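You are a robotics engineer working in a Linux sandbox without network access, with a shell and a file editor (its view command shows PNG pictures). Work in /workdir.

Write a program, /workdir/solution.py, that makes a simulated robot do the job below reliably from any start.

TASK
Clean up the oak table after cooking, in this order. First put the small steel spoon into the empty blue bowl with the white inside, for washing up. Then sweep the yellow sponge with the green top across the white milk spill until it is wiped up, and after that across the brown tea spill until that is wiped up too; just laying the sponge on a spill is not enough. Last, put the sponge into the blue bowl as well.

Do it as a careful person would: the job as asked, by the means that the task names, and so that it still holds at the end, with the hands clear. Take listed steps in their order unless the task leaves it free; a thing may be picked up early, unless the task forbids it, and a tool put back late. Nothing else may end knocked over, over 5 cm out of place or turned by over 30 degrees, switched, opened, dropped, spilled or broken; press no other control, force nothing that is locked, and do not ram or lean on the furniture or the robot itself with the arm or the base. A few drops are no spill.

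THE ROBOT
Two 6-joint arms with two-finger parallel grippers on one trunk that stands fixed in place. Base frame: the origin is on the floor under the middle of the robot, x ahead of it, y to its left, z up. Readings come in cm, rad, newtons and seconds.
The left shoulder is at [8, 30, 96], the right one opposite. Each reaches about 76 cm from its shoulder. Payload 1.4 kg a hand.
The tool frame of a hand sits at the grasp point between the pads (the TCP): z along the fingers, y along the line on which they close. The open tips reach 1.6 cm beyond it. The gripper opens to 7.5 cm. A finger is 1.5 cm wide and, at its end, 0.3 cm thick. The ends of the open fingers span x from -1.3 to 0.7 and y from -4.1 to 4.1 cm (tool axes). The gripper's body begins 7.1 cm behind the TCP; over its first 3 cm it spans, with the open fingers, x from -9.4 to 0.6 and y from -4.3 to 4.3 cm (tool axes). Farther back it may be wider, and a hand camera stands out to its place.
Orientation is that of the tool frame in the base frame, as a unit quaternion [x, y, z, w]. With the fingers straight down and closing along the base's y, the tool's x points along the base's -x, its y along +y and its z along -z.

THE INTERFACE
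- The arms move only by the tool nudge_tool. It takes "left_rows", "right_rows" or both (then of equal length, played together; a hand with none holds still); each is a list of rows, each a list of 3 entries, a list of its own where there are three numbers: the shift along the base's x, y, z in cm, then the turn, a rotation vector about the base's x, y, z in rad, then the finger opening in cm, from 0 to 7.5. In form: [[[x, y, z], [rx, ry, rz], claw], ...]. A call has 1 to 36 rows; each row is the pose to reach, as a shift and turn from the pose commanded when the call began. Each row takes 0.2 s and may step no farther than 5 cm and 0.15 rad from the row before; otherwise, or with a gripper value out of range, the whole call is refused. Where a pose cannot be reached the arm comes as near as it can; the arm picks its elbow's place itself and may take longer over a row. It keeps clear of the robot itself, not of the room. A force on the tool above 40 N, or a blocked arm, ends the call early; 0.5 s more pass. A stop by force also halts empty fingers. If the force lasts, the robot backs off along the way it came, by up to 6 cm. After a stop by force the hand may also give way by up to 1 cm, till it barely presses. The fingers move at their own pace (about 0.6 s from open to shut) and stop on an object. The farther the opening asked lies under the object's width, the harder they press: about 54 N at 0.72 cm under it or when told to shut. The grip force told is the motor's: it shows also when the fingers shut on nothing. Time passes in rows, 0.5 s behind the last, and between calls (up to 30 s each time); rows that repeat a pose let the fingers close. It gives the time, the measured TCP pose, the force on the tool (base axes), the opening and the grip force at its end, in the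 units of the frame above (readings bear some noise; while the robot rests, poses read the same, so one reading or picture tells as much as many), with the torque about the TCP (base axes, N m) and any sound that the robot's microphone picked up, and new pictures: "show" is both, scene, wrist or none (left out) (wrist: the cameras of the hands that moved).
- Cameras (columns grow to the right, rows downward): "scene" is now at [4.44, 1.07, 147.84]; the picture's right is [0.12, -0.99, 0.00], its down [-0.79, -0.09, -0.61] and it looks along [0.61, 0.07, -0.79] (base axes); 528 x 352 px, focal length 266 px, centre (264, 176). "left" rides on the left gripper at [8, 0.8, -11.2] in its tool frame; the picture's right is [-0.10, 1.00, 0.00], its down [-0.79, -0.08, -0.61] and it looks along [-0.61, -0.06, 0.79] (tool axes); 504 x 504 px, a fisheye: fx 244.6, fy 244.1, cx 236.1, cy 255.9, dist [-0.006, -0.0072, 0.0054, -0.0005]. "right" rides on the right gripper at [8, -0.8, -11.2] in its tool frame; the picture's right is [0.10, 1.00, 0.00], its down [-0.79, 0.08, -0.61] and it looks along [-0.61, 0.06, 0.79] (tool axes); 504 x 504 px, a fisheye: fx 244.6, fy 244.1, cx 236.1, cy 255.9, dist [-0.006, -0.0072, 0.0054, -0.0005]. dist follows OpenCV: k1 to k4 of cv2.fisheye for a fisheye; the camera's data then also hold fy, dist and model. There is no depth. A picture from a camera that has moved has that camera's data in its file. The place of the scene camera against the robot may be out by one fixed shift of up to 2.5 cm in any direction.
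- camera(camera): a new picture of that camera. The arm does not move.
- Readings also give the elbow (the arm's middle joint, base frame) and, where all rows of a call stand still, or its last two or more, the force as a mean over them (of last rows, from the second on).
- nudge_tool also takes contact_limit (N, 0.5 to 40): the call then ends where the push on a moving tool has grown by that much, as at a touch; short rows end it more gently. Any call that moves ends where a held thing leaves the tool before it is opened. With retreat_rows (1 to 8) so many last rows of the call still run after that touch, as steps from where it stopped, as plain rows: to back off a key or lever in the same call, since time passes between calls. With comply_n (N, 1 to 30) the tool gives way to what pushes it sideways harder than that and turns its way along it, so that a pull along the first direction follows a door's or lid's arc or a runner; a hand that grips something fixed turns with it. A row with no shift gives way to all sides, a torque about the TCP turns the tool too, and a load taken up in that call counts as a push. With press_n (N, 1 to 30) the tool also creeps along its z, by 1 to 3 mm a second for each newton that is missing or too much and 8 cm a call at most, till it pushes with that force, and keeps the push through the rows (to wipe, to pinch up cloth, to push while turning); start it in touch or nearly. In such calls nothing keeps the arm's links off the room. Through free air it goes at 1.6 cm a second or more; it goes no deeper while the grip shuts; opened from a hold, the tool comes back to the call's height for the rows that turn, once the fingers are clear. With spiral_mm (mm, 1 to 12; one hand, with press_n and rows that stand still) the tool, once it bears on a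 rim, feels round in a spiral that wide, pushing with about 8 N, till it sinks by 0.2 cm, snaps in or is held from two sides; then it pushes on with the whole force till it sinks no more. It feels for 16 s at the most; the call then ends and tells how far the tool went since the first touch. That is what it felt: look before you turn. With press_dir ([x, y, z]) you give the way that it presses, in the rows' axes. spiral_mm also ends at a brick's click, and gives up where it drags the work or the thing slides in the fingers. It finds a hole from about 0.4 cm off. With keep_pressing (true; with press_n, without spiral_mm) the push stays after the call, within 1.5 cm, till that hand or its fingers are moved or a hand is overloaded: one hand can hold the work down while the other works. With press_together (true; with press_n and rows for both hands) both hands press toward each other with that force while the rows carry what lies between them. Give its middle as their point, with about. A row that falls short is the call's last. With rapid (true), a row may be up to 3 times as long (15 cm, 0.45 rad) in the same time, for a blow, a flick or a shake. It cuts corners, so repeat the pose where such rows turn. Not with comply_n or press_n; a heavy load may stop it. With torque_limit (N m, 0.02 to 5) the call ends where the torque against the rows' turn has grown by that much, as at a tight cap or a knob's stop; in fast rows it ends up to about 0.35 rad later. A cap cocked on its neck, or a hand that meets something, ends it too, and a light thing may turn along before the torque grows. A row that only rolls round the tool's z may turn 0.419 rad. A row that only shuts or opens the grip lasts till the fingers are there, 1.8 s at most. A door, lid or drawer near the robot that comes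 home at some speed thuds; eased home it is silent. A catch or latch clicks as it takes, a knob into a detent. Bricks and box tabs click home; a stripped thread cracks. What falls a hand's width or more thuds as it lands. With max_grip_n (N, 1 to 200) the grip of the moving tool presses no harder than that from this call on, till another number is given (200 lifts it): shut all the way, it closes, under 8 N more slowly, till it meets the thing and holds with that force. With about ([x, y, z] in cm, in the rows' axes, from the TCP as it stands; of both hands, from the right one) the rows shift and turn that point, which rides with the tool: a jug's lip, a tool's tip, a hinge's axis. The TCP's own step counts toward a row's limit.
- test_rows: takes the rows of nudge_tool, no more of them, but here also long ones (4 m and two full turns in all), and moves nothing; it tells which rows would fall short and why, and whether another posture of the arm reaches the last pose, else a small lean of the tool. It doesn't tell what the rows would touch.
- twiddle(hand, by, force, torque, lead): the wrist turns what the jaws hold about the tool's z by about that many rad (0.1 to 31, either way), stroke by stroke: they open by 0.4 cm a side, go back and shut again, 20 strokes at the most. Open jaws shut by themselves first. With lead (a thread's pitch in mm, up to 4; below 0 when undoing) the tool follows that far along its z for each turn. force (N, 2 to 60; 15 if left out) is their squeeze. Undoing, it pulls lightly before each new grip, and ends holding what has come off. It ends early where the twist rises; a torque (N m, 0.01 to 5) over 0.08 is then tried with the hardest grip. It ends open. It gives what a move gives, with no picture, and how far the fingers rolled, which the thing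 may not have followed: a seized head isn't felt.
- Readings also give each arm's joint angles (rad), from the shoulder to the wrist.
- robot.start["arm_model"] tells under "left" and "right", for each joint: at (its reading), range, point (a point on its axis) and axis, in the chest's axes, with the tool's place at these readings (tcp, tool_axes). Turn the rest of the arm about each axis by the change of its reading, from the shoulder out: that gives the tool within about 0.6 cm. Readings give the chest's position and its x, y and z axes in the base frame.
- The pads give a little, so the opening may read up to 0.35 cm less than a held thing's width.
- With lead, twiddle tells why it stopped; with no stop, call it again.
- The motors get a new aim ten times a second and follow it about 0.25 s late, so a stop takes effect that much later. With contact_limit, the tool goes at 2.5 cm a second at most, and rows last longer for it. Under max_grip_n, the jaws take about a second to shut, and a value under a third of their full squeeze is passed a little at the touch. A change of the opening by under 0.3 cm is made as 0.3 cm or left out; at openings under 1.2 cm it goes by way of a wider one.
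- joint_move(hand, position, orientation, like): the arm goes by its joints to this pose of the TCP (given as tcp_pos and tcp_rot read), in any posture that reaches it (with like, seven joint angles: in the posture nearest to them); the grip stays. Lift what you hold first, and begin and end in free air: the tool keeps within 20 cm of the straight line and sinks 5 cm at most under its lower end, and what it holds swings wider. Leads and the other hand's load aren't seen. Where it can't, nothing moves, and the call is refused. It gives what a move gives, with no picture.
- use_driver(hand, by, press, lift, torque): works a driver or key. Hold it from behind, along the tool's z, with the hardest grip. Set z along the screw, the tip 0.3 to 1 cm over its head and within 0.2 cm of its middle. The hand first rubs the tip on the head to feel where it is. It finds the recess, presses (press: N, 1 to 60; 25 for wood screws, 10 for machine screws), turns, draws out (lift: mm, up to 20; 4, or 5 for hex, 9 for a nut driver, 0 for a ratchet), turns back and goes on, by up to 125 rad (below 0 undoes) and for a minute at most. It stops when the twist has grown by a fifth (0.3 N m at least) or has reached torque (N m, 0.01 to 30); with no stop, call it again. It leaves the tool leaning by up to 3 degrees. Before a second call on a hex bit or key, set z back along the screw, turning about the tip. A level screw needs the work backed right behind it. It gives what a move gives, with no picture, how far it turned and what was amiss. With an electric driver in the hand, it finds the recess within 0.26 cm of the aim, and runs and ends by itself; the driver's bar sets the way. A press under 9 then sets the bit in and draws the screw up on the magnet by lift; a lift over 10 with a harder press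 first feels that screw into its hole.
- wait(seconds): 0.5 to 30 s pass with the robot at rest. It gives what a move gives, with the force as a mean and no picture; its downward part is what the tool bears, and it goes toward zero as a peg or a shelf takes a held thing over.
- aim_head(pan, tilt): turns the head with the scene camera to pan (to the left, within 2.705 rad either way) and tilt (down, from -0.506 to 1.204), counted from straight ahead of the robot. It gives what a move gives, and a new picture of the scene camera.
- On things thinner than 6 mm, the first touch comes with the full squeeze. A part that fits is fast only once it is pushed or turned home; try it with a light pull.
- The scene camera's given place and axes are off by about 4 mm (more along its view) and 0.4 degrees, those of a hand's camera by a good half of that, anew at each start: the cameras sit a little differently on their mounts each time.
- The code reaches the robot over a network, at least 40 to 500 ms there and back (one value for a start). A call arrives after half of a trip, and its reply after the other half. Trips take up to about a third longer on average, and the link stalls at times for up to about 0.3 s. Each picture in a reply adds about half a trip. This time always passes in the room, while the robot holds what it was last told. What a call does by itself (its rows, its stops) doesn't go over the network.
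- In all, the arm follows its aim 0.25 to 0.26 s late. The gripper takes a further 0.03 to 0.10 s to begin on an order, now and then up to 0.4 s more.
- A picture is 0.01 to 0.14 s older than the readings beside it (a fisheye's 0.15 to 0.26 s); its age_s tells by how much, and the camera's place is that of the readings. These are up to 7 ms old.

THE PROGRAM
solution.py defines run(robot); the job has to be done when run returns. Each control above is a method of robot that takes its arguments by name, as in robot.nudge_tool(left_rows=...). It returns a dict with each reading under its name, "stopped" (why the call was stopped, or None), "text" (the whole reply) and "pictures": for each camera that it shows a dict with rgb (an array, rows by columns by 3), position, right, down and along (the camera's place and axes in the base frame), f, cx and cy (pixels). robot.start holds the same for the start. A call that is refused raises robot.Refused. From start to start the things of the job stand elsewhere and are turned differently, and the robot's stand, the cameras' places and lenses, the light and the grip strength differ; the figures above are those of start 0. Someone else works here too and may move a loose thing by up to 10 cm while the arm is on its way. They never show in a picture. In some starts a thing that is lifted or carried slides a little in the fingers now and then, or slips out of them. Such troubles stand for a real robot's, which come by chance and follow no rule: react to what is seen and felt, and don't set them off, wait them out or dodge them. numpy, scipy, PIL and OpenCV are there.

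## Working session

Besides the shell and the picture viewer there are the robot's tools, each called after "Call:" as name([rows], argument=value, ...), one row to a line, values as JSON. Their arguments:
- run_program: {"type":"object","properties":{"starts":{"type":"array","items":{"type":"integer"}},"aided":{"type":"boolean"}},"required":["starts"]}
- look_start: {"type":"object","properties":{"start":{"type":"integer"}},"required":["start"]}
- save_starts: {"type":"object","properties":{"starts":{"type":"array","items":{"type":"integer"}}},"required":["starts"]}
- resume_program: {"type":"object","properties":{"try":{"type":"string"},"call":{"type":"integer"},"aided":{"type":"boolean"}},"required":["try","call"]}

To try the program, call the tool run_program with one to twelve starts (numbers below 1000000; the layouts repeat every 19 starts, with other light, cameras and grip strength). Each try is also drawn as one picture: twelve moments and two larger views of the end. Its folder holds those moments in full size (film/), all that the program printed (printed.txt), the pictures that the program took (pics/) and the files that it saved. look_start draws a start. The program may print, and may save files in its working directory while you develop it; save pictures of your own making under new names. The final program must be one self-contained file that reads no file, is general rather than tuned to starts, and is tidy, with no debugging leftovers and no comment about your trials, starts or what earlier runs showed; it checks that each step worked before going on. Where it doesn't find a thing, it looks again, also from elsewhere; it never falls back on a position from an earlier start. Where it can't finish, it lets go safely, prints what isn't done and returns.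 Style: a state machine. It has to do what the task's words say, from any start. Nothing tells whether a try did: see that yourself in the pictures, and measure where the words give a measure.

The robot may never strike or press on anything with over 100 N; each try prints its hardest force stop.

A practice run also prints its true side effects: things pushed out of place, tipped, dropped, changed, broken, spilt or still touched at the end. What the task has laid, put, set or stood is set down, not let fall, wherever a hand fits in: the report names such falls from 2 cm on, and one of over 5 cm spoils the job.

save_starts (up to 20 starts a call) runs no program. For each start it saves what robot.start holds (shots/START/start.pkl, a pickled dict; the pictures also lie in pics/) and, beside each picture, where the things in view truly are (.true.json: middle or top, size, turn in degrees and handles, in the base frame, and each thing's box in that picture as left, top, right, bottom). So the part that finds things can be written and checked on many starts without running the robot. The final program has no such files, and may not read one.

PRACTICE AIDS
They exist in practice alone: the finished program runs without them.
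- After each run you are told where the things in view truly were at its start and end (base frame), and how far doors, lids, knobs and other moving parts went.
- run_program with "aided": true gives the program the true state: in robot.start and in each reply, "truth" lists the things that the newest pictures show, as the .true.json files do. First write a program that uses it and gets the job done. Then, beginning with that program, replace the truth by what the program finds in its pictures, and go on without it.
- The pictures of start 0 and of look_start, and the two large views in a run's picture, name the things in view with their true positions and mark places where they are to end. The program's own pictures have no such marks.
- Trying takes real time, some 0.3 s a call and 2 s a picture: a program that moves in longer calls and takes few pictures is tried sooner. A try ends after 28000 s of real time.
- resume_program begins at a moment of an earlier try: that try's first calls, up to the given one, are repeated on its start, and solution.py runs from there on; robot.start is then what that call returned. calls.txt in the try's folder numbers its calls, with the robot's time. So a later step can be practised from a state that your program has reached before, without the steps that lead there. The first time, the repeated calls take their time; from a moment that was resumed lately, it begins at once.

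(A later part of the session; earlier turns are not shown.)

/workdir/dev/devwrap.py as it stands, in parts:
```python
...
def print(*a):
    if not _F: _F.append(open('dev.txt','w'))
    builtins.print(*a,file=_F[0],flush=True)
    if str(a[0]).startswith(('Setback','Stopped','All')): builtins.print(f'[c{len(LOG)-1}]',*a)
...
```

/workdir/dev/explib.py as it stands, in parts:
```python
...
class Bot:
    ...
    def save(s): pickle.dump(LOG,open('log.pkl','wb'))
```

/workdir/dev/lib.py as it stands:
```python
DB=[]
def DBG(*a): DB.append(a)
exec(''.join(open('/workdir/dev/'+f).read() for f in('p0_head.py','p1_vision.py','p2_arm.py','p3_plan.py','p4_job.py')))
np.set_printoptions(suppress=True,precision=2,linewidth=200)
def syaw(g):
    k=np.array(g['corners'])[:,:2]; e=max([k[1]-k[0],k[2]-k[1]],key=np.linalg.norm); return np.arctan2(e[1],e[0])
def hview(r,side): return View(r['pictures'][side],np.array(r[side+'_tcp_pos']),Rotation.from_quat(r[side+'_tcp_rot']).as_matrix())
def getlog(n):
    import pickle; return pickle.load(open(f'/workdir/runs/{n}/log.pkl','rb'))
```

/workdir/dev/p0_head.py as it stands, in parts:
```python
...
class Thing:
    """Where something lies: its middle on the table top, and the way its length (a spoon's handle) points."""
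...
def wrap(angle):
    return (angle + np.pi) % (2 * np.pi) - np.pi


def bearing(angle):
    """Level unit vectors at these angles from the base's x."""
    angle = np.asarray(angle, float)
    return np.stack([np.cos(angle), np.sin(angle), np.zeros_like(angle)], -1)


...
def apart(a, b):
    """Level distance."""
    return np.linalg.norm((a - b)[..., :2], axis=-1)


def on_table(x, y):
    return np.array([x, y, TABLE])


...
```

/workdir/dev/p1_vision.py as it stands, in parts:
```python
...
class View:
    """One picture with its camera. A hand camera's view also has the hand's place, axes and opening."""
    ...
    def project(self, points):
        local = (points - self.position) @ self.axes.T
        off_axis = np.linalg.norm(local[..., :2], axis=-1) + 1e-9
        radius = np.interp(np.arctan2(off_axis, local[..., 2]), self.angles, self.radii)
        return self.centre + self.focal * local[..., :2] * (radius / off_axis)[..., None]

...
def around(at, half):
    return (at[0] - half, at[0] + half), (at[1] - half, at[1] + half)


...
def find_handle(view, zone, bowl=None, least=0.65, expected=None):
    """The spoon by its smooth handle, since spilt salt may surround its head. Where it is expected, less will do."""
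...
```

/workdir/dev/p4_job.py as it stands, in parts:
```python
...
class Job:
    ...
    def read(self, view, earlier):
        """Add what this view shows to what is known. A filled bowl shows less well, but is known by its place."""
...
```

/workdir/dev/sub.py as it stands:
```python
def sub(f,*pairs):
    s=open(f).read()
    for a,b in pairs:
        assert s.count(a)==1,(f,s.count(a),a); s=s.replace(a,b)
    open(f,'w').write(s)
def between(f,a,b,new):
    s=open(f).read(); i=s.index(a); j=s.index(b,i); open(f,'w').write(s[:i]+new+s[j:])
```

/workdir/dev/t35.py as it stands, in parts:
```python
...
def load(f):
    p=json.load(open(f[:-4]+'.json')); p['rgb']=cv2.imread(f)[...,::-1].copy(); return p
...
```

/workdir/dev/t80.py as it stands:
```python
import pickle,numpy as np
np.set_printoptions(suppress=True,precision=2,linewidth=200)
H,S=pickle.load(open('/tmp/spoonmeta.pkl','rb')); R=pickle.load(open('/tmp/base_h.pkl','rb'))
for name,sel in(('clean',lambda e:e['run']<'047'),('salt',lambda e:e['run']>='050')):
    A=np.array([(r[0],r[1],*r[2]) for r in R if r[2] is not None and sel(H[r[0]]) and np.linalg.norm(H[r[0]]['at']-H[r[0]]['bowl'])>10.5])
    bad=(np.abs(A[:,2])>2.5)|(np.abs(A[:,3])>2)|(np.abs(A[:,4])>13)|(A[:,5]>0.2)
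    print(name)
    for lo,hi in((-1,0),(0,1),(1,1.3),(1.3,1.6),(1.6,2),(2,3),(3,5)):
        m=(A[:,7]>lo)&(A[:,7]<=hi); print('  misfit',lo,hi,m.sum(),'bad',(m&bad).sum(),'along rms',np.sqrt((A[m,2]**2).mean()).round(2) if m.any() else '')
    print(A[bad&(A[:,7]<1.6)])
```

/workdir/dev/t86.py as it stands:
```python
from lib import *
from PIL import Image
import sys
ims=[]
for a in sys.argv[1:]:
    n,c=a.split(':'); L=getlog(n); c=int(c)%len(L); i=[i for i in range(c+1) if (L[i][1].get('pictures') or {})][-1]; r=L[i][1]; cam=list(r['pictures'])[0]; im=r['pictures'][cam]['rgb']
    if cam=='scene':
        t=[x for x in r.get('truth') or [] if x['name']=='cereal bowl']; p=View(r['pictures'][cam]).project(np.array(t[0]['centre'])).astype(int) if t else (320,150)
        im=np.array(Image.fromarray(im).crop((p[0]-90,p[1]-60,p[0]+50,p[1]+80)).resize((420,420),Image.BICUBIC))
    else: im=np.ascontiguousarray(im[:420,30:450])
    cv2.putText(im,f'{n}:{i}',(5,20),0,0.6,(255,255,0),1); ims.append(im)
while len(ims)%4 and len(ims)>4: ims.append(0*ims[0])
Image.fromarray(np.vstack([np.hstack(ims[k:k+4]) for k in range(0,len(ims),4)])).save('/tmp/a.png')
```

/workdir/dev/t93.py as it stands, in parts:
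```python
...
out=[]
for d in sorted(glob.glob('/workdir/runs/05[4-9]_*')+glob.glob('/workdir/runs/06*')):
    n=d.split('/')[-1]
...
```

```bash
cd /workdir/dev; cat ev.py | head -30; grep -v '^    c' ../runs/058_start249/dev.txt | head -40; echo; cut -c1-170 ../runs/058_start251/dev.txt | sed -n '20,200p' | grep -v '^    c' 
```

```text
# compact digest of a try's dev log
import sys,re,glob
for d in [x for p in sys.argv[2:] for x in sorted(glob.glob('/workdir/runs/'+p))]:
    print('==',d.split('/')[-1]); keep=sys.argv[1]
    for l in open(d+'/dev.txt'):
        l=re.sub(r'\s+',' ',l.replace('array','').replace(', dtype=float64','').replace(', dtype=float32','')).strip()
        if keep=='s':
            if l.startswith('spills'): print('  ',l[l.index('left'):])
            elif l.startswith(('hold','Setback','Stopped','All')) or ('reach' in l) or 'sound' in l: print('  ',l[:170])
        elif re.search(keep,l): print('  ',l[:170])
STATE survey call 0 None
  # bowl score 0.99 6.8
  # changed 0.0
  # spoon score 0.81
  # milk score 1.0 0.22
  # tea score 0.55 0.13
  seen bowl [ 53.   -30.35] -5   err [-1.5  -0.15] z88.4
  seen sponge [43.62 24.07] 179   err [-1.08 -0.33] z86.6
  seen spoon [41.8 -1.9] 270   err [-0.9 -0.4] z85.6
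  spills {'milk': array([61.02, 17.42]), 'tea': array([65.36,  1.49])} left {'milk': [], 'tea': []} drift [0. 0.]
  hold spoon right turn 3.1 lean 25 along 2.3 skew 0.0 Hold True
STATE pick call 3 spoon
  # spoon score 0.88
  # look spoon [43.1  -0.77] 271.38 tilt 1.89 rise 0.8 sag 0.0 misfit 0.71
  look c5 spoon moved 1.7 err [0.4  0.73] z85.6
  # spoon score 0.87
  # look spoon [42.88 -0.54] 270.69 tilt 0.56 rise 1.06 sag -1.06 misfit 0.7
  look c9 spoon moved 0.3 err [0.18 0.96] z85.6
STATE grip call 11 spoon
STATE over_bowl call 17 spoon
  DROP at row 13 of 18
Setback: the spoon was dropped by the harness.
STATE recover call 18 spoon
STATE survey call 18 spoon
  # bowl score 0.99 6.8
  # changed 0.08
  # handle score 0.74
  seen bowl [ 52.98 -30.37] 7   err [-1.52 -0.17] z88.4
  seen sponge [43.66 24.14] -1   err [-1.04 -0.26] z86.6
  seen spoon [ 50.08 -22.33] 203   err [-0.82 -0.53] z85.6
  spills {'milk': array([61.02, 17.42]), 'tea': array([65.36,  1.49])} left {'milk': [], 'tea': []} drift [1.08 1.36]
  hold spoon right turn 2.4 lean 45 along 6.2 skew 0.0 Rake False
STATE pick call 20 spoon
  # handle score 1.0
  # look spoon [ 51.56 -22.63] 202.0 tilt 0.0 rise 0.0 sag 0.0 misfit 0.0
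  look c22 spoon moved 1.7 err [ 0.66 -0.83] z85.6
  # handle score 1.02
  # look spoon [ 51.44 -22.5 ] 202.0 tilt 0.0 rise 0.0 sag 0.0 misfit 0.0
  look c26 spoon moved 0.2 err [ 0.54 -0.7 ] z85.6
STATE rake call 27 spoon

  # spoon score 0.87
  # look spoon [37.74 -2.89] 259.54 tilt 5.87 rise 0.36 sag 0.0 misfit 0.85
  look c9 spoon moved 0.3 err [-0.36  0.91] z85.6
STATE grip call 10 spoon
STATE over_bowl call 16 spoon
  DROP at row 10 of 15
Setback: the spoon was dropped by the harness.
STATE recover call 17 spoon
STATE survey call 17 spoon
  # bowl score 0.99 6.8
  # changed 0.03
  # handle score 0.69
  seen bowl [ 51.38 -23.44] 2   err [-0.52 -1.24] z88.4
  seen sponge [43.09 14.28] 139   err [-0.01 -1.32] z86.6
  seen spoon [ 46.54 -15.37] 222   err [ 0.34 -1.17] z85.8
  spills {'milk': array([56.96, 16.46]), 'tea': array([61.1 ,  0.48])} left {'milk': [], 'tea': []} drift [-0.56  2.29]
  hold spoon left turn 2.1 lean 45 along 6.2 skew 0.0 Rake False
STATE pick call 19 spoon
  # handle score 0.91
  # look spoon [ 46.51 -12.93] 215.0 tilt 0.0 rise 0.0 sag 0.0 misfit 0.0
  look c22 spoon moved 0.5 err [0.31 1.27] z85.8
  # handle score 0.94
  # look spoon [ 46.63 -12.94] 219.0 tilt 0.0 rise 0.0 sag 0.0 misfit 0.0
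  look c26 spoon moved 0.1 err [0.33 1.26] z85.8
STATE rake call 27 spoon
STATE survey call 35 spoon
  # bowl score 0.99 6.8
  # changed 0.03
  # handle score 0.53
  # handle score 0.63
  # spoon score 0.37
  # handle score 0.53
  # handle score 0.66
  # spoon score 0.4
  # handle score 0.6
  # handle score 0.65
  # spoon score 0.39
  # handle score 0.52
  # handle score 0.64
  # spoon score 0.4
  # handle score 0.53
  # handle score 0.65
  # spoon score 0.39
  # handle score 0.62
  # handle score 0.82
  seen bowl [ 51.37 -23.43] -3   err [-0.53 -1.23] z88.4
  seen sponge [43.09 14.28] 138   err [-0.01 -1.32] z86.6
  seen spoon [ 44.1  -13.13] 199   err [-1.9  -0.13] z85.7
  spills {'milk': array([56.96, 16.46]), 'tea': array([61.1 ,  0.48])} left {'milk': [], 'tea': []} drift [-0.23  2.36]
  hold spoon right turn 3.1 lean 45 along 2.3 skew 0.0 Hold True
STATE pick call 44 spoon
  # handle score 0.63
  # spoon score 0.25
  # bowl score 0.99 8.0
  # spoon score 0.32
Setback: the right hand does not see the spoon.
STATE recover call 46 spoon
STATE survey call 46 spoon
  # bowl score 0.99 6.8
  # changed 0.03
  # handle score 0.52
  # handle score 0.63
  # spoon score 0.39
  # handle score 0.52
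  # handle score 0.63
  # spoon score 0.41
  # handle score 0.59
  # handle score 0.65
  # spoon score 0.4
  # handle score 0.53
  # handle score 0.62
  # spoon score 0.42
  seen bowl [ 51.3  -23.43] 4   err [-0.6  -1.23] z88.4
  seen sponge [43.18 14.3 ] 138   err [ 0.08 -1.3 ] z86.6
  seen spoon [ 56.57 -16.43] 350   err [10.57 -3.53] z85.7
  spills {'milk': array([56.96, 16.46]), 'tea': array([61.1 ,  0.48])} left {'milk': [], 'tea': []} drift [-0.23  2.36]
  hold spoon right turn 5.9 lean 35 along 6.2 skew 0.0 Rake False
STATE pick call 51 spoon
  # handle score 0.58
  # spoon score 0.21
  # bowl score 0.99 6.8
  # spoon score 0.49
Setback: the right hand does not see the spoon.
STATE recover call 53 spoon
STATE survey call 53 spoon
  # bowl score 0.99 6.8
  # changed 0.03
  # handle score 0.53
  # handle score 0.63
  # spoon score 0.4
  # handle score 0.51
  # handle score 0.65
  # spoon score 0.41
  # handle score 0.53
  # handle score 0.67
  # spoon score 0.42
  # handle score 0.52
  # handle score 0.62
  # spoon score 0.43
STATE recover call 58 spoon
Stopped, since neither hand can get at the spoon. Not done: put the spoon into the bowl; wipe up the milk; wipe up the tea; put the sponge into the bowl.
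```

```bash
cd /workdir/dev; export OMP_NUM_THREADS=1; python3 t86.py 058_start249:21 058_start249:198 058_start251:21 058_start251:46 058_start251:36 058_start251:53 058_start251:58 058_start251:26
```

```text
(no output)
```

View /tmp/a.png

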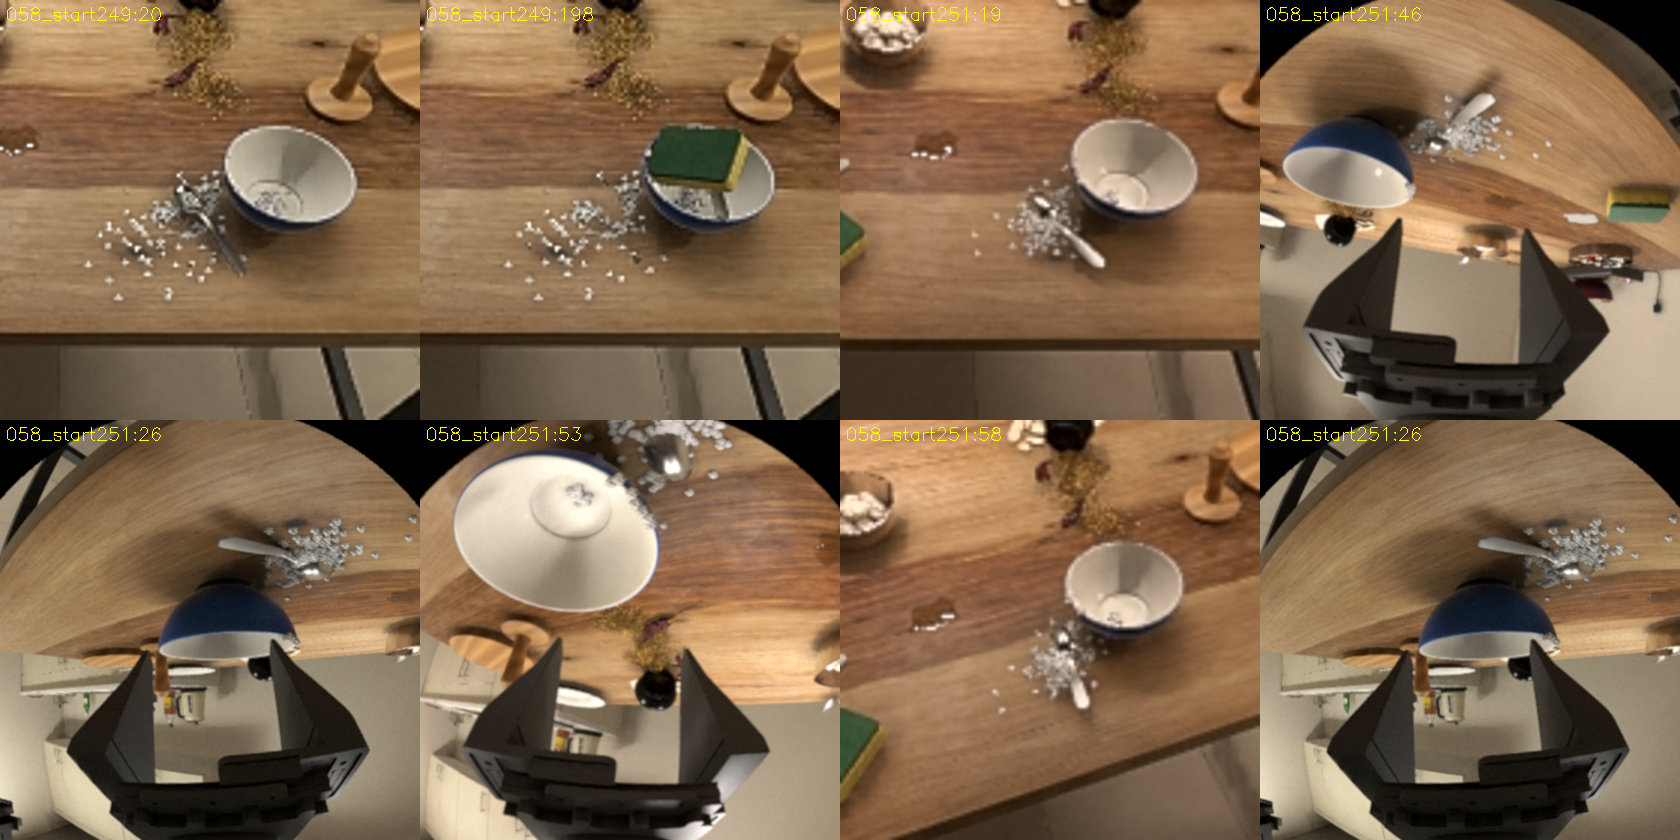

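```bash
cd /workdir/dev; cut -c1-190 ../runs/058_start249/dev.txt | awk '/STATE rake call 27/{f=1} f' | head -120
```

```text
STATE rake call 27 spoon
    c28 t61.5 r n2 d[ 0.   0.2 -1.7] -> [ 44.92 -26.44  93.31] h-18 l45 F[-0.1, -1.0, 1.7] j2.13 op0.0 g41.3  
    c29 t62.6 r n3 d[-0.1 -0.  -2. ] -> [ 44.95 -26.28  91.18] h-18 l46 F[0.6, 0.3, 2.9] j2.19 op0.0 g41.3  
    c30 t63.6 r n2 d[-0.1 -0.2 -1.6] -> [ 44.91 -26.46  89.48] h-18 l45 F[-0.1, 2.3, 3.2] j2.24 op0.0 g41.3  
    c31 t64.7 r n2 d[-0.1  0.  -1.7] -> [ 44.78 -26.5   87.77] h-18 l45 F[-3.6, -0.5, 1.2] j2.28 op0.0 g41.6  
    c32 t66.9 r n8 P d[0 0 0] -> [ 44.87 -26.57  86.65] h-18 l45 F[-1.8, 1.4, 5.3] j2.30 op0.0 g41.5  
    c33 t70.8 r n17 d[-0.7  6.5  0.3] -> [ 44.26 -20.66  86.75] h-19 l46 F[-3.5, -3.1, 0.9] j2.23 op0.0 g41.6  
    c34 t72.4 r n5 d[0 0 0] -> [ 44.26 -20.65  86.75] h-19 l46 F[-3.1, -2.9, 1.0] j2.23 op0.0 g41.0  
    c35 t74.4 r n7 d[0. 0. 6.] -> [ 43.89 -20.38  91.67] h-18 l44 F[-0.9, -0.4, -2.7] j2.11 op0.0 g41.9  
STATE survey call 35 spoon
    c36 t77.5 r n13 d[-15.9 -24.6  11.3] -> [ 28.36 -44.82 103.18] h-29 l17 F[-0.9, 1.5, -2.3] j1.71 op0.0 g41.3  
  # bowl score 0.99 6.8
  # changed 0.07
  # handle score 0.73
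  seen bowl [ 52.98 -30.36] 7   err [-1.52 -0.16] z88.4
  seen sponge [43.65 24.13] -1   err [-1.05 -0.27] z86.6
  seen spoon [ 49.55 -20.13] 182   err [-1.55 -0.43] z85.6
  spills {'milk': array([61.02, 17.42]), 'tea': array([65.36,  1.49])} left {'milk': [], 'tea': []} drift [1.22 0.6 ]
  hold spoon right turn 2.1 lean 25 along 6.2 skew 0.0 Rake False
STATE pick call 37 spoon
    c38 t83.8 r n14 d[14.5 25.1 -9.9] -> [ 42.61 -19.64  93.91] h-58 l25 F[2.7, 0.2, 1.9] j1.55 op7.5 g0.0  
  # handle score 1.06
  # look spoon [ 51.   -20.22] 177.0 tilt 0.0 rise 0.0 sag 0.0 misfit 0.0
  look c39 spoon moved 0.7 err [-0.1  -0.52] z85.6
    c40 t85.6 r n3 d[ 1.2 -1.5 -1.5] -> [ 43.41 -21.06  92.11] h-62 l25 F[-5.6, -1.5, -1.9] j1.55 op7.5 g0.0  
    c41 t86.5 r n2 d[ 0.4 -0.1 -1.3] -> [ 44.38 -21.11  91.34] h-63 l26 F[-0.1, 0.3, 1.2] j1.56 op7.5 g0.1  
    c42 t87.7 r n3 d[-0.5 -0.1 -2. ] -> [ 43.79 -21.24  89.34] h-63 l25 F[0.7, 0.0, 1.1] j1.62 op7.5 g0.1  
  # handle score 1.01
  # look spoon [ 51.01 -20.31] 175.0 tilt 0.0 rise 0.0 sag 0.0 misfit 0.0
  look c43 spoon moved 0.1 err [-0.09 -0.61] z85.6
    c44 t90.1 r n5 d[0 0 0] -> [ 43.68 -21.31  89.17] h-63 l25 F[-1.0, -0.4, 0.4] j1.63 op0.0 g45.5  
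STATE rake call 44 spoon
    c45 t91.1 r n2 d[ 0.1  0.3 -1.4] -> [ 43.82 -21.13  87.91] h-65 l25 F[-1.5, -0.7, 0.4] j1.65 op0.0 g45.2  
    c46 t93.2 r n8 P d[0 0 0] -> [ 43.91 -21.1   86.79] h-65 l25 F[0.3, 0.6, 4.1] j1.67 op0.0 g44.9  
    c47 t97.2 r n17 d[2.3 6.1 0.3] -> [ 46.06 -15.7   86.86] h-65 l26 F[-4.3, -3.6, 1.4] j1.39 op0.0 g45.3  
    c48 t98.8 r n5 d[0 0 0] -> [ 46.07 -15.7   86.86] h-65 l26 F[-4.4, -2.7, 0.8] j1.39 op0.0 g45.2  
    c49 t100.7 r n7 d[0. 0. 6.] -> [ 45.99 -15.34  91.48] h-65 l26 F[0.3, -1.0, -2.5] j1.24 op0.0 g45.7  
STATE survey call 49 spoon
    c50 t106.9 r n28 d[-18.  -29.7  11.5] -> [ 28.07 -44.91 103.4 ] h-29 l16 F[-0.2, 0.6, -1.4] j1.68 op0.0 g45.3  
  # bowl score 0.99 6.8
  # changed 0.08
  # handle score 0.63
  # handle score 0.86
  seen bowl [ 52.97 -30.35] 7   err [-1.53 -0.15] z88.4
  seen sponge [43.6  24.07] -1   err [-1.1  -0.33] z86.6
  seen spoon [ 51.19 -18.  ] 162   err [-1.71 -0.2 ] z85.6
  spills {'milk': array([61.02, 17.42]), 'tea': array([65.36,  1.49])} left {'milk': [], 'tea': []} drift [ 1.36 -0.17]
  hold spoon right turn 3.1 lean 45 along 2.3 skew 0.0 Hold True
STATE pick call 51 spoon
    c52 t113.7 r n14 d[19.6 28.3 -8.1] -> [ 47.79 -16.21  96.2 ] h-18 l46 F[-1.5, -0.6, 1.4] j1.79 op7.5 g0.1  
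  # handle score 0.73
  # look spoon [ 50.79 -16.57] 172.0 tilt 0.0 rise 0.0 sag 0.0 misfit 0.0
  look c53 spoon moved 2.4 err [-2.11  1.23] z85.6
    c54 t115.6 r n2 d[ 0.7 -0.  -1.6] -> [ 48.59 -16.34  94.58] h-8 l45 F[-0.5, 0.0, 1.7] j1.85 op7.5 g0.0  
    c55 t116.6 r n2 d[-0.1  0.1 -1.6] -> [ 48.51 -16.33  92.86] h-8 l45 F[2.0, 1.6, 2.5] j1.90 op7.5 g0.1  
    c56 t117.5 r n2 d[ 0.   0.1 -1.6] -> [ 48.48 -16.22  91.29] h-8 l45 F[-0.1, -0.1, 2.1] j1.94 op7.5 g0.1  
  # handle score 0.75
  # look spoon [ 50.41 -16.33] 172.0 tilt 0.0 rise 0.0 sag 0.0 misfit 0.0
  look c57 spoon moved 0.5 err [-2.49  1.47] z85.6
    c58 t120.1 r n5 d[0 0 0] -> [ 48.43 -16.23  91.12] h-8 l45 F[0.9, -0.2, 2.2] j1.94 op4.51 g0.0  
STATE grip call 58 spoon
    c59 t121.0 r n2 d[-0.3  0.2 -1.7] -> [ 48.26 -16.05  89.57] h-8 l45 F[1.5, -0.1, 1.8] j1.99 op4.51 g0.1  
    c60 t122.0 r n2 d[-0.1  0.  -1.8] -> [ 48.2  -15.91  87.74] h-8 l45 F[1.9, 0.8, 2.8] j2.03 op4.51 g0.0  
    c61 t124.2 r n8 P d[0 0 0] -> [ 48.24 -15.93  86.73] h-8 l46 F[-1.7, -0.4, 5.2] j2.05 op4.51 g0.3  
    c62 t129.3 r n12 d[0 0 0] -> [ 48.56 -15.87  86.7 ] h-8 l47 F[-4.2, -1.5, 1.7] j2.05 op1.33 g6.9  
    c63 t130.9 r n5 d[0 0 0] -> [ 48.57 -15.86  86.7 ] h-9 l47 F[-4.2, -2.2, 2.5] j2.05 op1.24 g59.2  
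    c64 t132.1 r n3 d[0.  0.  3.2] -> [ 47.62 -16.31  87.78] h-9 l44 F[-0.8, -0.3, -4.2] j2.01 op1.24 g59.0  
    c65 t133.0 r n2 d[0.  0.  1.6] -> [ 47.78 -16.31  89.68] h-9 l44 F[3.6, 1.9, -2.4] j1.97 op1.24 g58.8  
STATE over_bowl call 65 spoon
    c66 t135.6 r n10 d[  2.  -13.4   9.5] -> [ 50.08 -29.55  98.9 ] h-0 l45 F[3.0, 0.8, -0.8] j1.82 op1.24 g58.6  
    c67 t137.0 r n4 d[-0.3 -0.2  0.2] -> [ 49.56 -29.67 100.19] h0 l31 F[-4.8, -0.6, -1.9] j1.45 op1.24 g59.1  
  # bowl score 0.99 5.6
  # look bowl [ 54.97 -30.17] -3.6 tilt 2.04 rise 0.38 sag -0.25 misfit 0.33
  look c68 bowl moved 0.9 err [0.47 0.03] z88.4
STATE stow call 68 spoon
    c69 t138.8 r n2 d[ 1.  -0.5 -1. ] -> [ 50.56 -30.01  99.17] h0 l30 F[-5.3, 0.1, -2.9] j1.41 op1.24 g59.1  
    c70 t139.7 r n2 d[-0.  -0.2 -1.6] -> [ 50.68 -30.11  98.3 ] h-0 l30 F[0.4, 0.8, 1.9] j1.45 op1.24 g59.0  
    c71 t140.9 r n3 d[-0.1 -0.1 -2.3] -> [ 50.88 -30.2   95.9 ] h-0 l31 F[2.6, 1.4, 3.6] j1.54 op1.24 g59.1  
  # bowl check 0.0 0.05
    c73 t142.1 r n2 d[-0.3  0.  -1.7] -> [ 51.43 -30.21  95.05] h0 l33 F[3.3, 0.2, 3.9] j1.59 op1.24 g59.5  
    c74 t143.3 r n3 d[-0.9  0.  -2.6] -> [ 50.53 -30.15  93.32] h0 l31 F[0.1, -0.5, 6.4] j1.65 op1.22 g59.3  
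  # bowl check 0.0 0.09
    c76 t145.3 r n5 d[0 0 0] -> [ 49.92 -30.15  91.74] h0 l28 F[1.9, -0.9, 2.1] j1.66 op2.82 g0.1  
    c77 t147.3 r n7 d[0. 0. 6.] -> [ 49.44 -30.2   96.34] h0 l26 F[-0.9, 0.1, -2.0] j1.47 op2.82 g0.0  
STATE survey call 77 spoon
    c78 t149.8 r n10 d[-21.4 -14.8   6.4] -> [ 27.86 -45.   103.19] h-29 l17 F[0.7, 1.4, -2.4] j1.72 op2.82 g0.0  
  # bowl score 0.99 6.8
  # changed 0.36
  # handle score 0.57
  seen bowl [ 53.18 -30.3 ] -13   err [-1.52 -0.2 ] z88.4
  seen sponge [43.61 24.08] -1   err [-1.09 -0.32] z86.6
  seen spoon [ 53.18 -30.3 ] 180  in err [-1.52 -0.1 ] z91.9
  spills {'milk': array([61.02, 17.42]), 'tea': array([65.36,  1.49])} left {'milk': [], 'tea': []} drift [1.36 0.19]
  hold sponge left turn 0.0 lean 40 along 0.0 skew 0.0 Hold True
STATE pick call 79 milk
    c80 t155.8 l n11 d[ 12.9 -20.9  -8. ] -> [40.84 24.1  95.34] h-1 l41 F[1.1, -0.7, 2.7] j2.17 op7.5 g0.0  
  # look sponge [44.83 24.39] -2.25 tilt 3.12 rise 0.15 sag 0.0 misfit 0.46
  look c81 sponge moved 0.2 err [ 0.13 -0.01] z86.6
    c82 t157.3 l n3 d[ 2.4  0.4 -1.4] -> [42.78 24.52 93.41] h-2 l39 F[-5.1, -0.5, -1.0] j2.14 op7.5 g0.0  
    c83 t158.2 l n2 d[ 0.5 -0.1 -1. ] -> [43.91 24.32 93.18] h-3 l41 F[-0.4, -1.2, 3.7] j2.14 op7.5 g0.0  
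    c84 t159.4 l n3 d[-0.7  0.1 -2.2] -> [43.15 24.5  90.92] h-2 l40 F[1.3, -0.3, 2.2] j2.21 op7.5 g0.0  
  # look sponge [44.77 24.51] -2.22 tilt 2.22 rise 0.45 sag 0.0 misfit 0.69
  look c85 sponge moved 0.1 err [0.07 0.11] z86.6
STATE grip call 85 milk
    c86 t160.7 l n2 d[ 0.   0.1 -1.6] -> [43.2  24.44 89.33] h-2 l40 F[0.4, -0.1, 3.9] j2.25 op7.5 g0.1  
    c87 t161.7 l n2 d[-0.   0.1 -1.5] -> [43.23 24.54 87.71] h-2 l40 F[0.4, -1.0, 2.3] j2.29 op7.5 g0.0  
    c88 t163.9 l n8 P d[0 0 0] -> [43.31 24.54 86.38] h-2 l40 F[-1.6, -1.0, 7.0] j2.32 op7.5 g0.2  
    c89 t164.8 l n2 d[0. 0. 1.] -> [43.28 24.55 86.42] h-2 l40 F[0.0, -0.8, -2.1] j2.32 op7.5 g0.1  
    c90 t165.8 l n2 d[0.  0.  0.4] -> [42.87 24.66 86.45] h-2 l40 F[0.4, -1.8, -2.4] j2.32 op7.5 g0.1  
    c91 t166.8 l n2 d[0.  0.  0.4] -> [42.81 24.68 86.76] h-2 l39 F[0.5, 0.0, -2.4] j2.31 op7.5 g0.0  
    c92 t171.1 l n12 d[0 0 0] -> [42.87 24.62 86.99] h-2 l39 F[0.1, -0.6, 0.7] j2.30 op5.15 g5.0  
    c93 t172.3 l n3 d[0.  0.  3.2] -> [42.76 24.68 89.9 ] h-2 l39 F[-0.1, 0.0, -3.1] j2.23 op5.15 g4.5  
STATE wipe call 93 milk
    c94 t175.1 l n11 d[ 18.  -13.2  -0.4] -> [60.99 11.62 90.47] h10 l41 F[2.1, -0.5, 0.4] j1.03 op5.15 g5.0  
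    c95 t176.0 l n2 d[-0.2 -0.1 -1.3] -> [60.99 11.43 89.6 ] h10 l41 F[0.8, -0.5, 2.0] j1.03 op5.15 g5.1  
    c96 t177.0 l n2 d[-0.2  0.1 -1.8] -> [60.74 11.56 87.57] h10 l40 F[5.3, -3.0, 0.9] j1.09 op5.15 g4.9  
    c97 t179.2 l n8 P d[0 0 0] -> [60.97 11.42 86.78] h10 l41 F[-1.0, 0.8, 3.5] j1.11 op5.17 g5.2  
    c98 t185.7 l n30 P d[ 0.2 -1.1  0. ] -> [62.58 13.03 86.34] h14 l45 F[-5.6, 6.5, 5.5] j1.10 op4.44 g6.2  
    c99 t186.9 l n3 d[0.  0.  3.2] -> [61.42 11.04 86.9 ] h11 l42 F[-3.2, 2.1, -0.1] j1.05 op4.44 g6.9  
    c100 t188.0 l n3 d[0.  0.  2.1] -> [60.83 10.83 87.97] h10 l40 F[-7.7, 3.7, -2.4] j0.99 op4.44 g6.6  
```

```bash
cd /workdir/dev; cat t81.py; cat sset.py; ls -la /tmp/*.pkl; grep -n "spoon" t80.py | head
```

```text
from lib import *
import sys,time
exec(open('sset.py').read())
from multiprocessing import Pool
cv2.setNumThreads(1)
def one(i):
    e=H[i]; v=hv(i); rng=np.random.default_rng(i); at=e['at']+rng.normal(0,.8,3)*[1,1,0]; yaw=e['yaw']+rng.normal(0,.07); out=[]
    for turn in(0,np.pi):
        DB.clear(); f=find_handle(v,around(at,18),None,Thing(at,yaw+turn))
        if f is None: out.append((DB[-1][1],99,99,99)); continue
        th=f.thing; g=th.at+2.3*bearing(th.yaw)-e['at']-2.3*bearing(e['yaw'])
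        out.append((DB[-1][1],g@bearing(e['yaw']),g@bearing(e['yaw']+np.pi/2),np.degrees(wrap(th.yaw-e['yaw']))))
    return i,np.array(out)
if __name__=='__main__':
    ids=[i for i,e in enumerate(H) if (e['run']>='047' and (i%2==0 or e['run']>'050') or i%6==0) and apart(e['at'],e['bowl'])>10.5]
    R=Pool(2).map(one,ids,8); pickle.dump(R,open('/tmp/rh3.pkl','wb')); A=np.array([r[1] for r in R])
    for k in(0,1):
        a=A[:,k]; none=a[:,1]==99; bad=~none&((np.abs(a[:,2])>2.2)|(np.abs(a[:,3])>14)|(np.abs(a[:,1])>4.5)); print(len(a),'none',none.sum(),'bad',bad.sum(),np.percentile(a[:,0],[1,3,10,50]))
        if k==0:
            for j in np.where(none|bad)[0]: print(ids[j],H[ids[j]]['run'],a[j])
import pickle
H,S=pickle.load(open('/tmp/spoonmeta.pkl','rb')); HI=np.load('/tmp/H.npy',mmap_mode='r'); SI=np.load('/tmp/S.npy',mmap_mode='r')
def hv(i):
    e=H[i]; c=e['cam']; return View({**e['pic'],'rgb':np.array(HI[i])},np.array(e['r'][c+'_tcp_pos']),Rotation.from_quat(e['r'][c+'_tcp_rot']).as_matrix())
def sv(i): return View({**S[i]['pic'],'rgb':np.array(SI[i])})
def errs(e,th):
    d=th.at-e['at']; return d@bearing(e['yaw']),d@bearing(e['yaw']+np.pi/2),np.degrees(wrap(th.yaw-e['yaw']))
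-rw-r--r-- 1 agent agent    303344 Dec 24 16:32 /tmp/B.pkl
-rw-r--r-- 1 agent agent  49682079 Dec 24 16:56 /tmp/S2.pkl
-rw-r--r-- 1 agent agent    155216 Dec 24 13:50 /tmp/base_h.pkl
-rw-r--r-- 1 agent agent     54400 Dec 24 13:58 /tmp/base_s.pkl
-rw-r--r-- 1 agent agent 106039262 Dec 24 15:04 /tmp/bowls.pkl
-rw-r--r-- 1 agent agent  95394737 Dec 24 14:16 /tmp/cand_s.pkl
-rw-r--r-- 1 agent agent     37005 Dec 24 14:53 /tmp/r.pkl
-rw-r--r-- 1 agent agent    159047 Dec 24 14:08 /tmp/rh.pkl
-rw-r--r-- 1 agent agent    176893 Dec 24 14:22 /tmp/rh2.pkl
-rw-r--r-- 1 agent agent     80884 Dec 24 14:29 /tmp/rh3.pkl
-rw-r--r-- 1 agent agent   1484640 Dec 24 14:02 /tmp/spoonmeta.pkl
-rw-r--r-- 1 agent agent 695281206 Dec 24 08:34 /tmp/tops.pkl
3:H,S=pickle.load(open('/tmp/spoonmeta.pkl','rb')); R=pickle.load(open('/tmp/base_h.pkl','rb'))
```

```bash
cd /workdir/dev; export OMP_NUM_THREADS=1; sed -i "s#glob.glob('/workdir/runs/05\[4-9\]_\*')#glob.glob('/workdir/runs/05[4-9]_*')#" t93.py; python3 t93.py; cat > t107.py <<'E'
# post-drop hand looks at the spoon, labelled
from lib import *
import glob,pickle
out=[]
for d in sorted(glob.glob('/workdir/runs/04[7-9]_*')+glob.glob('/workdir/runs/05*')+glob.glob('/workdir/runs/06*')):
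    n=d.split('/')[-1]
    try: L=getlog(n)
    except Exception: continue
    T={}; dropped=False
    for i,(tag,r) in enumerate(L):
        for t in r.get('truth') or []: T[t['name']]=t
        if tag in('over_bowl','set_down','rake'): dropped=True
        P=r.get('pictures') or {}
        for side in('left','right'):
            if side in P and dropped and tag=='pick' and 'steel spice spoon' in T and T['steel spice spoon']['centre'][2]<86.5:
                s=T['steel spice spoon']; at=on_table(*s['centre'][:2])
                if apart(at,np.array(r[side+'_tcp_pos']))<11:
                    out.append(dict(run=n,call=i,pic=P[side],tcp=np.array(r[side+'_tcp_pos']),tool=Rotation.from_quat(r[side+'_tcp_rot']).as_matrix(),op=r[side+'_opening'],at=at,yaw=np.radians(s['yaw']),bowl=on_table(*T['cereal bowl']['centre'][:2])))
pickle.dump(out,open('/tmp/H2.pkl','wb')); print(len(out))
E
python3 t107.py; ls -la /tmp/H2.pkl
cat > t108.py <<'E'
from lib import *
import pickle,sys
from multiprocessing import Pool
cv2.setNumThreads(1)
if len(sys.argv)>2: exec(open(sys.argv[2]).read())
kind=sys.argv[1]
S=pickle.load(open('/tmp/H2.pkl' if kind=='h' else '/tmp/S2.pkl','rb'))
def one(i):
    e=S[i]; rng=np.random.default_rng(i)
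    if kind=='h':
        v=View(e['pic'],e['tcp'],e['tool'],e['op']); off=0; b=None; x=Thing(e['at']+rng.normal(0,1,3)*[1,1,0],e['yaw']+rng.normal(0,.1)); calls=[dict(zone=around(x.at,18),expected=x)]
    else:
        v=View(e['pic']); off=e['seen_bowl']-e['bowl']; b=Thing(e['seen_bowl']); x=Thing(e['at']+off+rng.normal(0,3,3)*[1,1,0],e['yaw']+rng.normal(0,.35)); calls=[dict(zone=around(x.at,22)),dict(zone=around(x.at,20),expected=x)]
    o=[]
    for k in calls:
        DB.clear(); f=find_handle(v,bowl=b,least=-1,**k); d=f.thing.at-off-e['at']
        o.append((DB[-1][1],d@bearing(e['yaw']),d@bearing(e['yaw']+np.pi/2),np.degrees(wrap(f.thing.yaw-e['yaw']))))
    return o
A=np.array(Pool(2).map(one,range(len(S)),4))
for k in range(A.shape[1]):
    a=A[:,k]; bad=(np.abs(a[:,1])>4)|(np.abs(a[:,2])>2.5)|(np.abs(a[:,3])>14)
    print(len(a),'bad',bad.sum(),'good scores',np.percentile(a[~bad,0],[0,3,10,25,50]),'bad scores',np.sort(a[bad,0]),'along',np.percentile(a[~bad,1],[2,10,50,90,98]))
    print('  ',' '.join(f"{j}={S[j]['run'][-3:]}:{S[j]['call']}" for j in np.where(bad)[0]))
np.save('/tmp/last_'+kind+'.npy',A)
E
time python3 t108.py h; time python3 t108.py s
```

```text
106
106 bad 23 good scores [0.47 0.48 0.56 0.63 0.74] bad scores [0.49 0.49 0.5  0.5  0.52 0.52 0.52 0.54 0.54 0.54 0.54 0.54 0.54 0.54 0.58 0.58 0.6  0.61 0.63 0.65 0.65 0.66 0.67] along [-1.14 -0.83 -0.16  0.5   1.1 ]
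   24=223:21 26=223:23 33=224:59 39=225:26 51=231:22 54=223:21 73=223:20 74=223:21 75=223:22 76=223:23 77=223:24 82=245:43 83=245:50 84=245:60 85=245:71 86=245:88 88=246:51 90=223:44 91=223:54 99=250:43 101=251:37 104=251:40 105=251:41
106 bad 12 good scores [0.62 0.68 0.74 0.85 0.94] bad scores [0.63 0.66 0.68 0.69 0.69 0.69 0.71 0.72 0.74 0.76 0.81 0.84] along [-1.08 -0.82 -0.11  0.57  1.15]
   49=231:20 73=223:20 74=223:21 75=223:22 76=223:23 77=223:24 82=245:43 83=245:50 84=245:60 85=245:71 86=245:88 101=251:37Traceback (most recent call last):
  File "/workdir/dev/t107.py", line 17, in <module>
    if apart(at,np.array(r[side+'_tcp_pos']))<11:
                         ~^^^^^^^^^^^^^^^^^
KeyError: 'right_tcp_pos'
ls: cannot access '/tmp/H2.pkl': No such file or directory
Traceback (most recent call last):
  File "/workdir/dev/t108.py", line 7, in <module>
    S=pickle.load(open('/tmp/H2.pkl' if kind=='h' else '/tmp/S2.pkl','rb'))
                  ~~~~^^^^^^^^^^^^^^^^^^^^^^^^^^^^^^^^^^^^^^^^^^^^^^^^^^^^
FileNotFoundError: [Errno 2] No such file or directory: '/tmp/H2.pkl'

real	0m1.993s
user	0m1.038s
sys	0m0.105s

real	1m57.867s
user	2m55.264s
sys	0m1.874s
```

```bash
cd /workdir/dev; export OMP_NUM_THREADS=1; python3 - <<'E'
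exec(open('sub.py').read())
sub('t107.py',("T={}; dropped=False","T={}; dropped=False; R={}"),("        P=r.get('pictures') or {}\n","        P=r.get('pictures') or {}; R.update(r); r=R\n"))
E
python3 t107.py; ls -la /tmp/H2.pkl; time python3 t108.py h
```

```text
316
-rw-r--r-- 1 agent agent 241065504 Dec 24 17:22 /tmp/H2.pkl
316 bad 9 good scores [0.55 0.7  0.89 0.98 1.07] bad scores [0.47 0.47 0.47 0.47 0.54 0.56 1.11 1.12 1.15] along [-2.91 -1.82 -0.15  1.12  1.76]
   137=t91:87 142=t91:137 146=t91:186 207=223:50 210=223:135 240=231:25 279=245:56 281=245:67 315=251:53
real	3m21.774s
user	4m15.493s
sys	0m7.135s
```

```bash
cd /workdir/dev; export OMP_NUM_THREADS=1; cat > t109.py <<'E'
# top views of labelled hand looks, with truth (green) and find_handle (red)
from lib import *
import pickle,sys
from PIL import Image
S=pickle.load(open('/tmp/H2.pkl','rb')); A=np.load('/tmp/last_h.npy')
ims=[]
for a in sys.argv[1:]:
    n,c=a.split(':'); i=[j for j,e in enumerate(S) if e['run'].startswith(n.split('_')[0]) and e['run'].endswith(n.split('_')[1]) and e['call']==int(c)][0]; e=S[i]
    v=View(e['pic'],e['tcp'],e['tool'],e['op']); x,y=np.meshgrid(np.arange(10,-10,-.05),np.arange(10,-10,-.05),indexing='ij')
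    P=e['at']+np.stack([x,y,0*x+.5],-1); u,w=np.moveaxis(v.project(P).astype(np.float32),-1,0); im=cv2.remap(e['pic']['rgb'],u,w,cv2.INTER_LINEAR)
    def draw(at,yaw,col):
        for s,r in((7,2),(-4.75,6)):
            p=at+s*bearing(yaw)-e['at']; cv2.circle(im,(int((10-p[1])/.05),int((10-p[0])/.05)),r,col,2)
    draw(e['at'],e['yaw'],(0,255,0)); s,al,ac,dy=A[i,0]; draw(e['at']+al*bearing(e['yaw'])+ac*bearing(e['yaw']+np.pi/2),e['yaw']+np.radians(dy),(255,0,0))
    cv2.putText(im,f'{a} {s:.2f} {al:.1f} {ac:.1f} {dy:.0f}',(5,20),0,0.6,(255,255,0),1); ims.append(im)
while len(ims)%4 and len(ims)>4: ims.append(0*ims[0])
Image.fromarray(np.vstack([np.hstack(ims[k:k+4]) for k in range(0,len(ims),4)])).save('/tmp/a.png')
E
python3 - <<'E'
import pickle,numpy as np
S=pickle.load(open('/tmp/H2.pkl','rb')); A=np.load('/tmp/last_h.npy')[:,0]
print(' '.join(f"{e['run'][:4]}{e['run'][9:]}:{e['call']}({a[0]:.2f},{a[1]:.1f})" for e,a in zip(S,A) if e['run']>'050' and (a[0]<.8 or abs(a[1])>2.2)))
E
python3 t109.py 058_249:53 058_249:57 058_251:46 058_251:53
```

```text
054_211:46(0.76,-1.7) 054_211:49(0.76,-2.4) 055_218:35(0.91,-2.8) 055_218:39(0.97,-2.7) 055_223:34(0.66,-0.1) 055_223:50(0.47,-1.1) 055_223:66(0.66,0.3) 055_223:117(0.78,-0.2) 055_223:135(0.47,-1.6) 055_224:25(0.97,-3.1) 055_228:24(1.11,2.2) 055_228:50(1.11,2.3) 056_224:25(0.98,-2.4) 056_224:29(0.70,-1.8) 056_224:35(1.00,-2.9) 056_224:50(0.84,-2.2) 056_231:25(0.47,-5.5) 057_242:22(0.67,0.1) 057_243:28(1.01,-3.3) 057_243:32(1.14,-2.3) 057_245:46(0.55,1.0) 057_245:53(0.60,1.0) 057_245:56(0.54,3.7) 057_245:62(0.55,3.6) 057_245:67(0.56,4.0) 057_245:74(0.67,0.8) 057_245:77(0.79,0.6) 057_245:91(0.68,0.8) 057_245:95(0.74,0.7) 058_243:34(0.95,-3.1) 058_243:38(1.03,-2.2) 058_245:43(0.70,0.9) 058_245:46(0.73,1.0) 058_249:53(0.76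,0.2) 058_249:57(0.76,0.4) 058_251:46(0.66,1.5) 058_251:53(0.47,-3.5)
```

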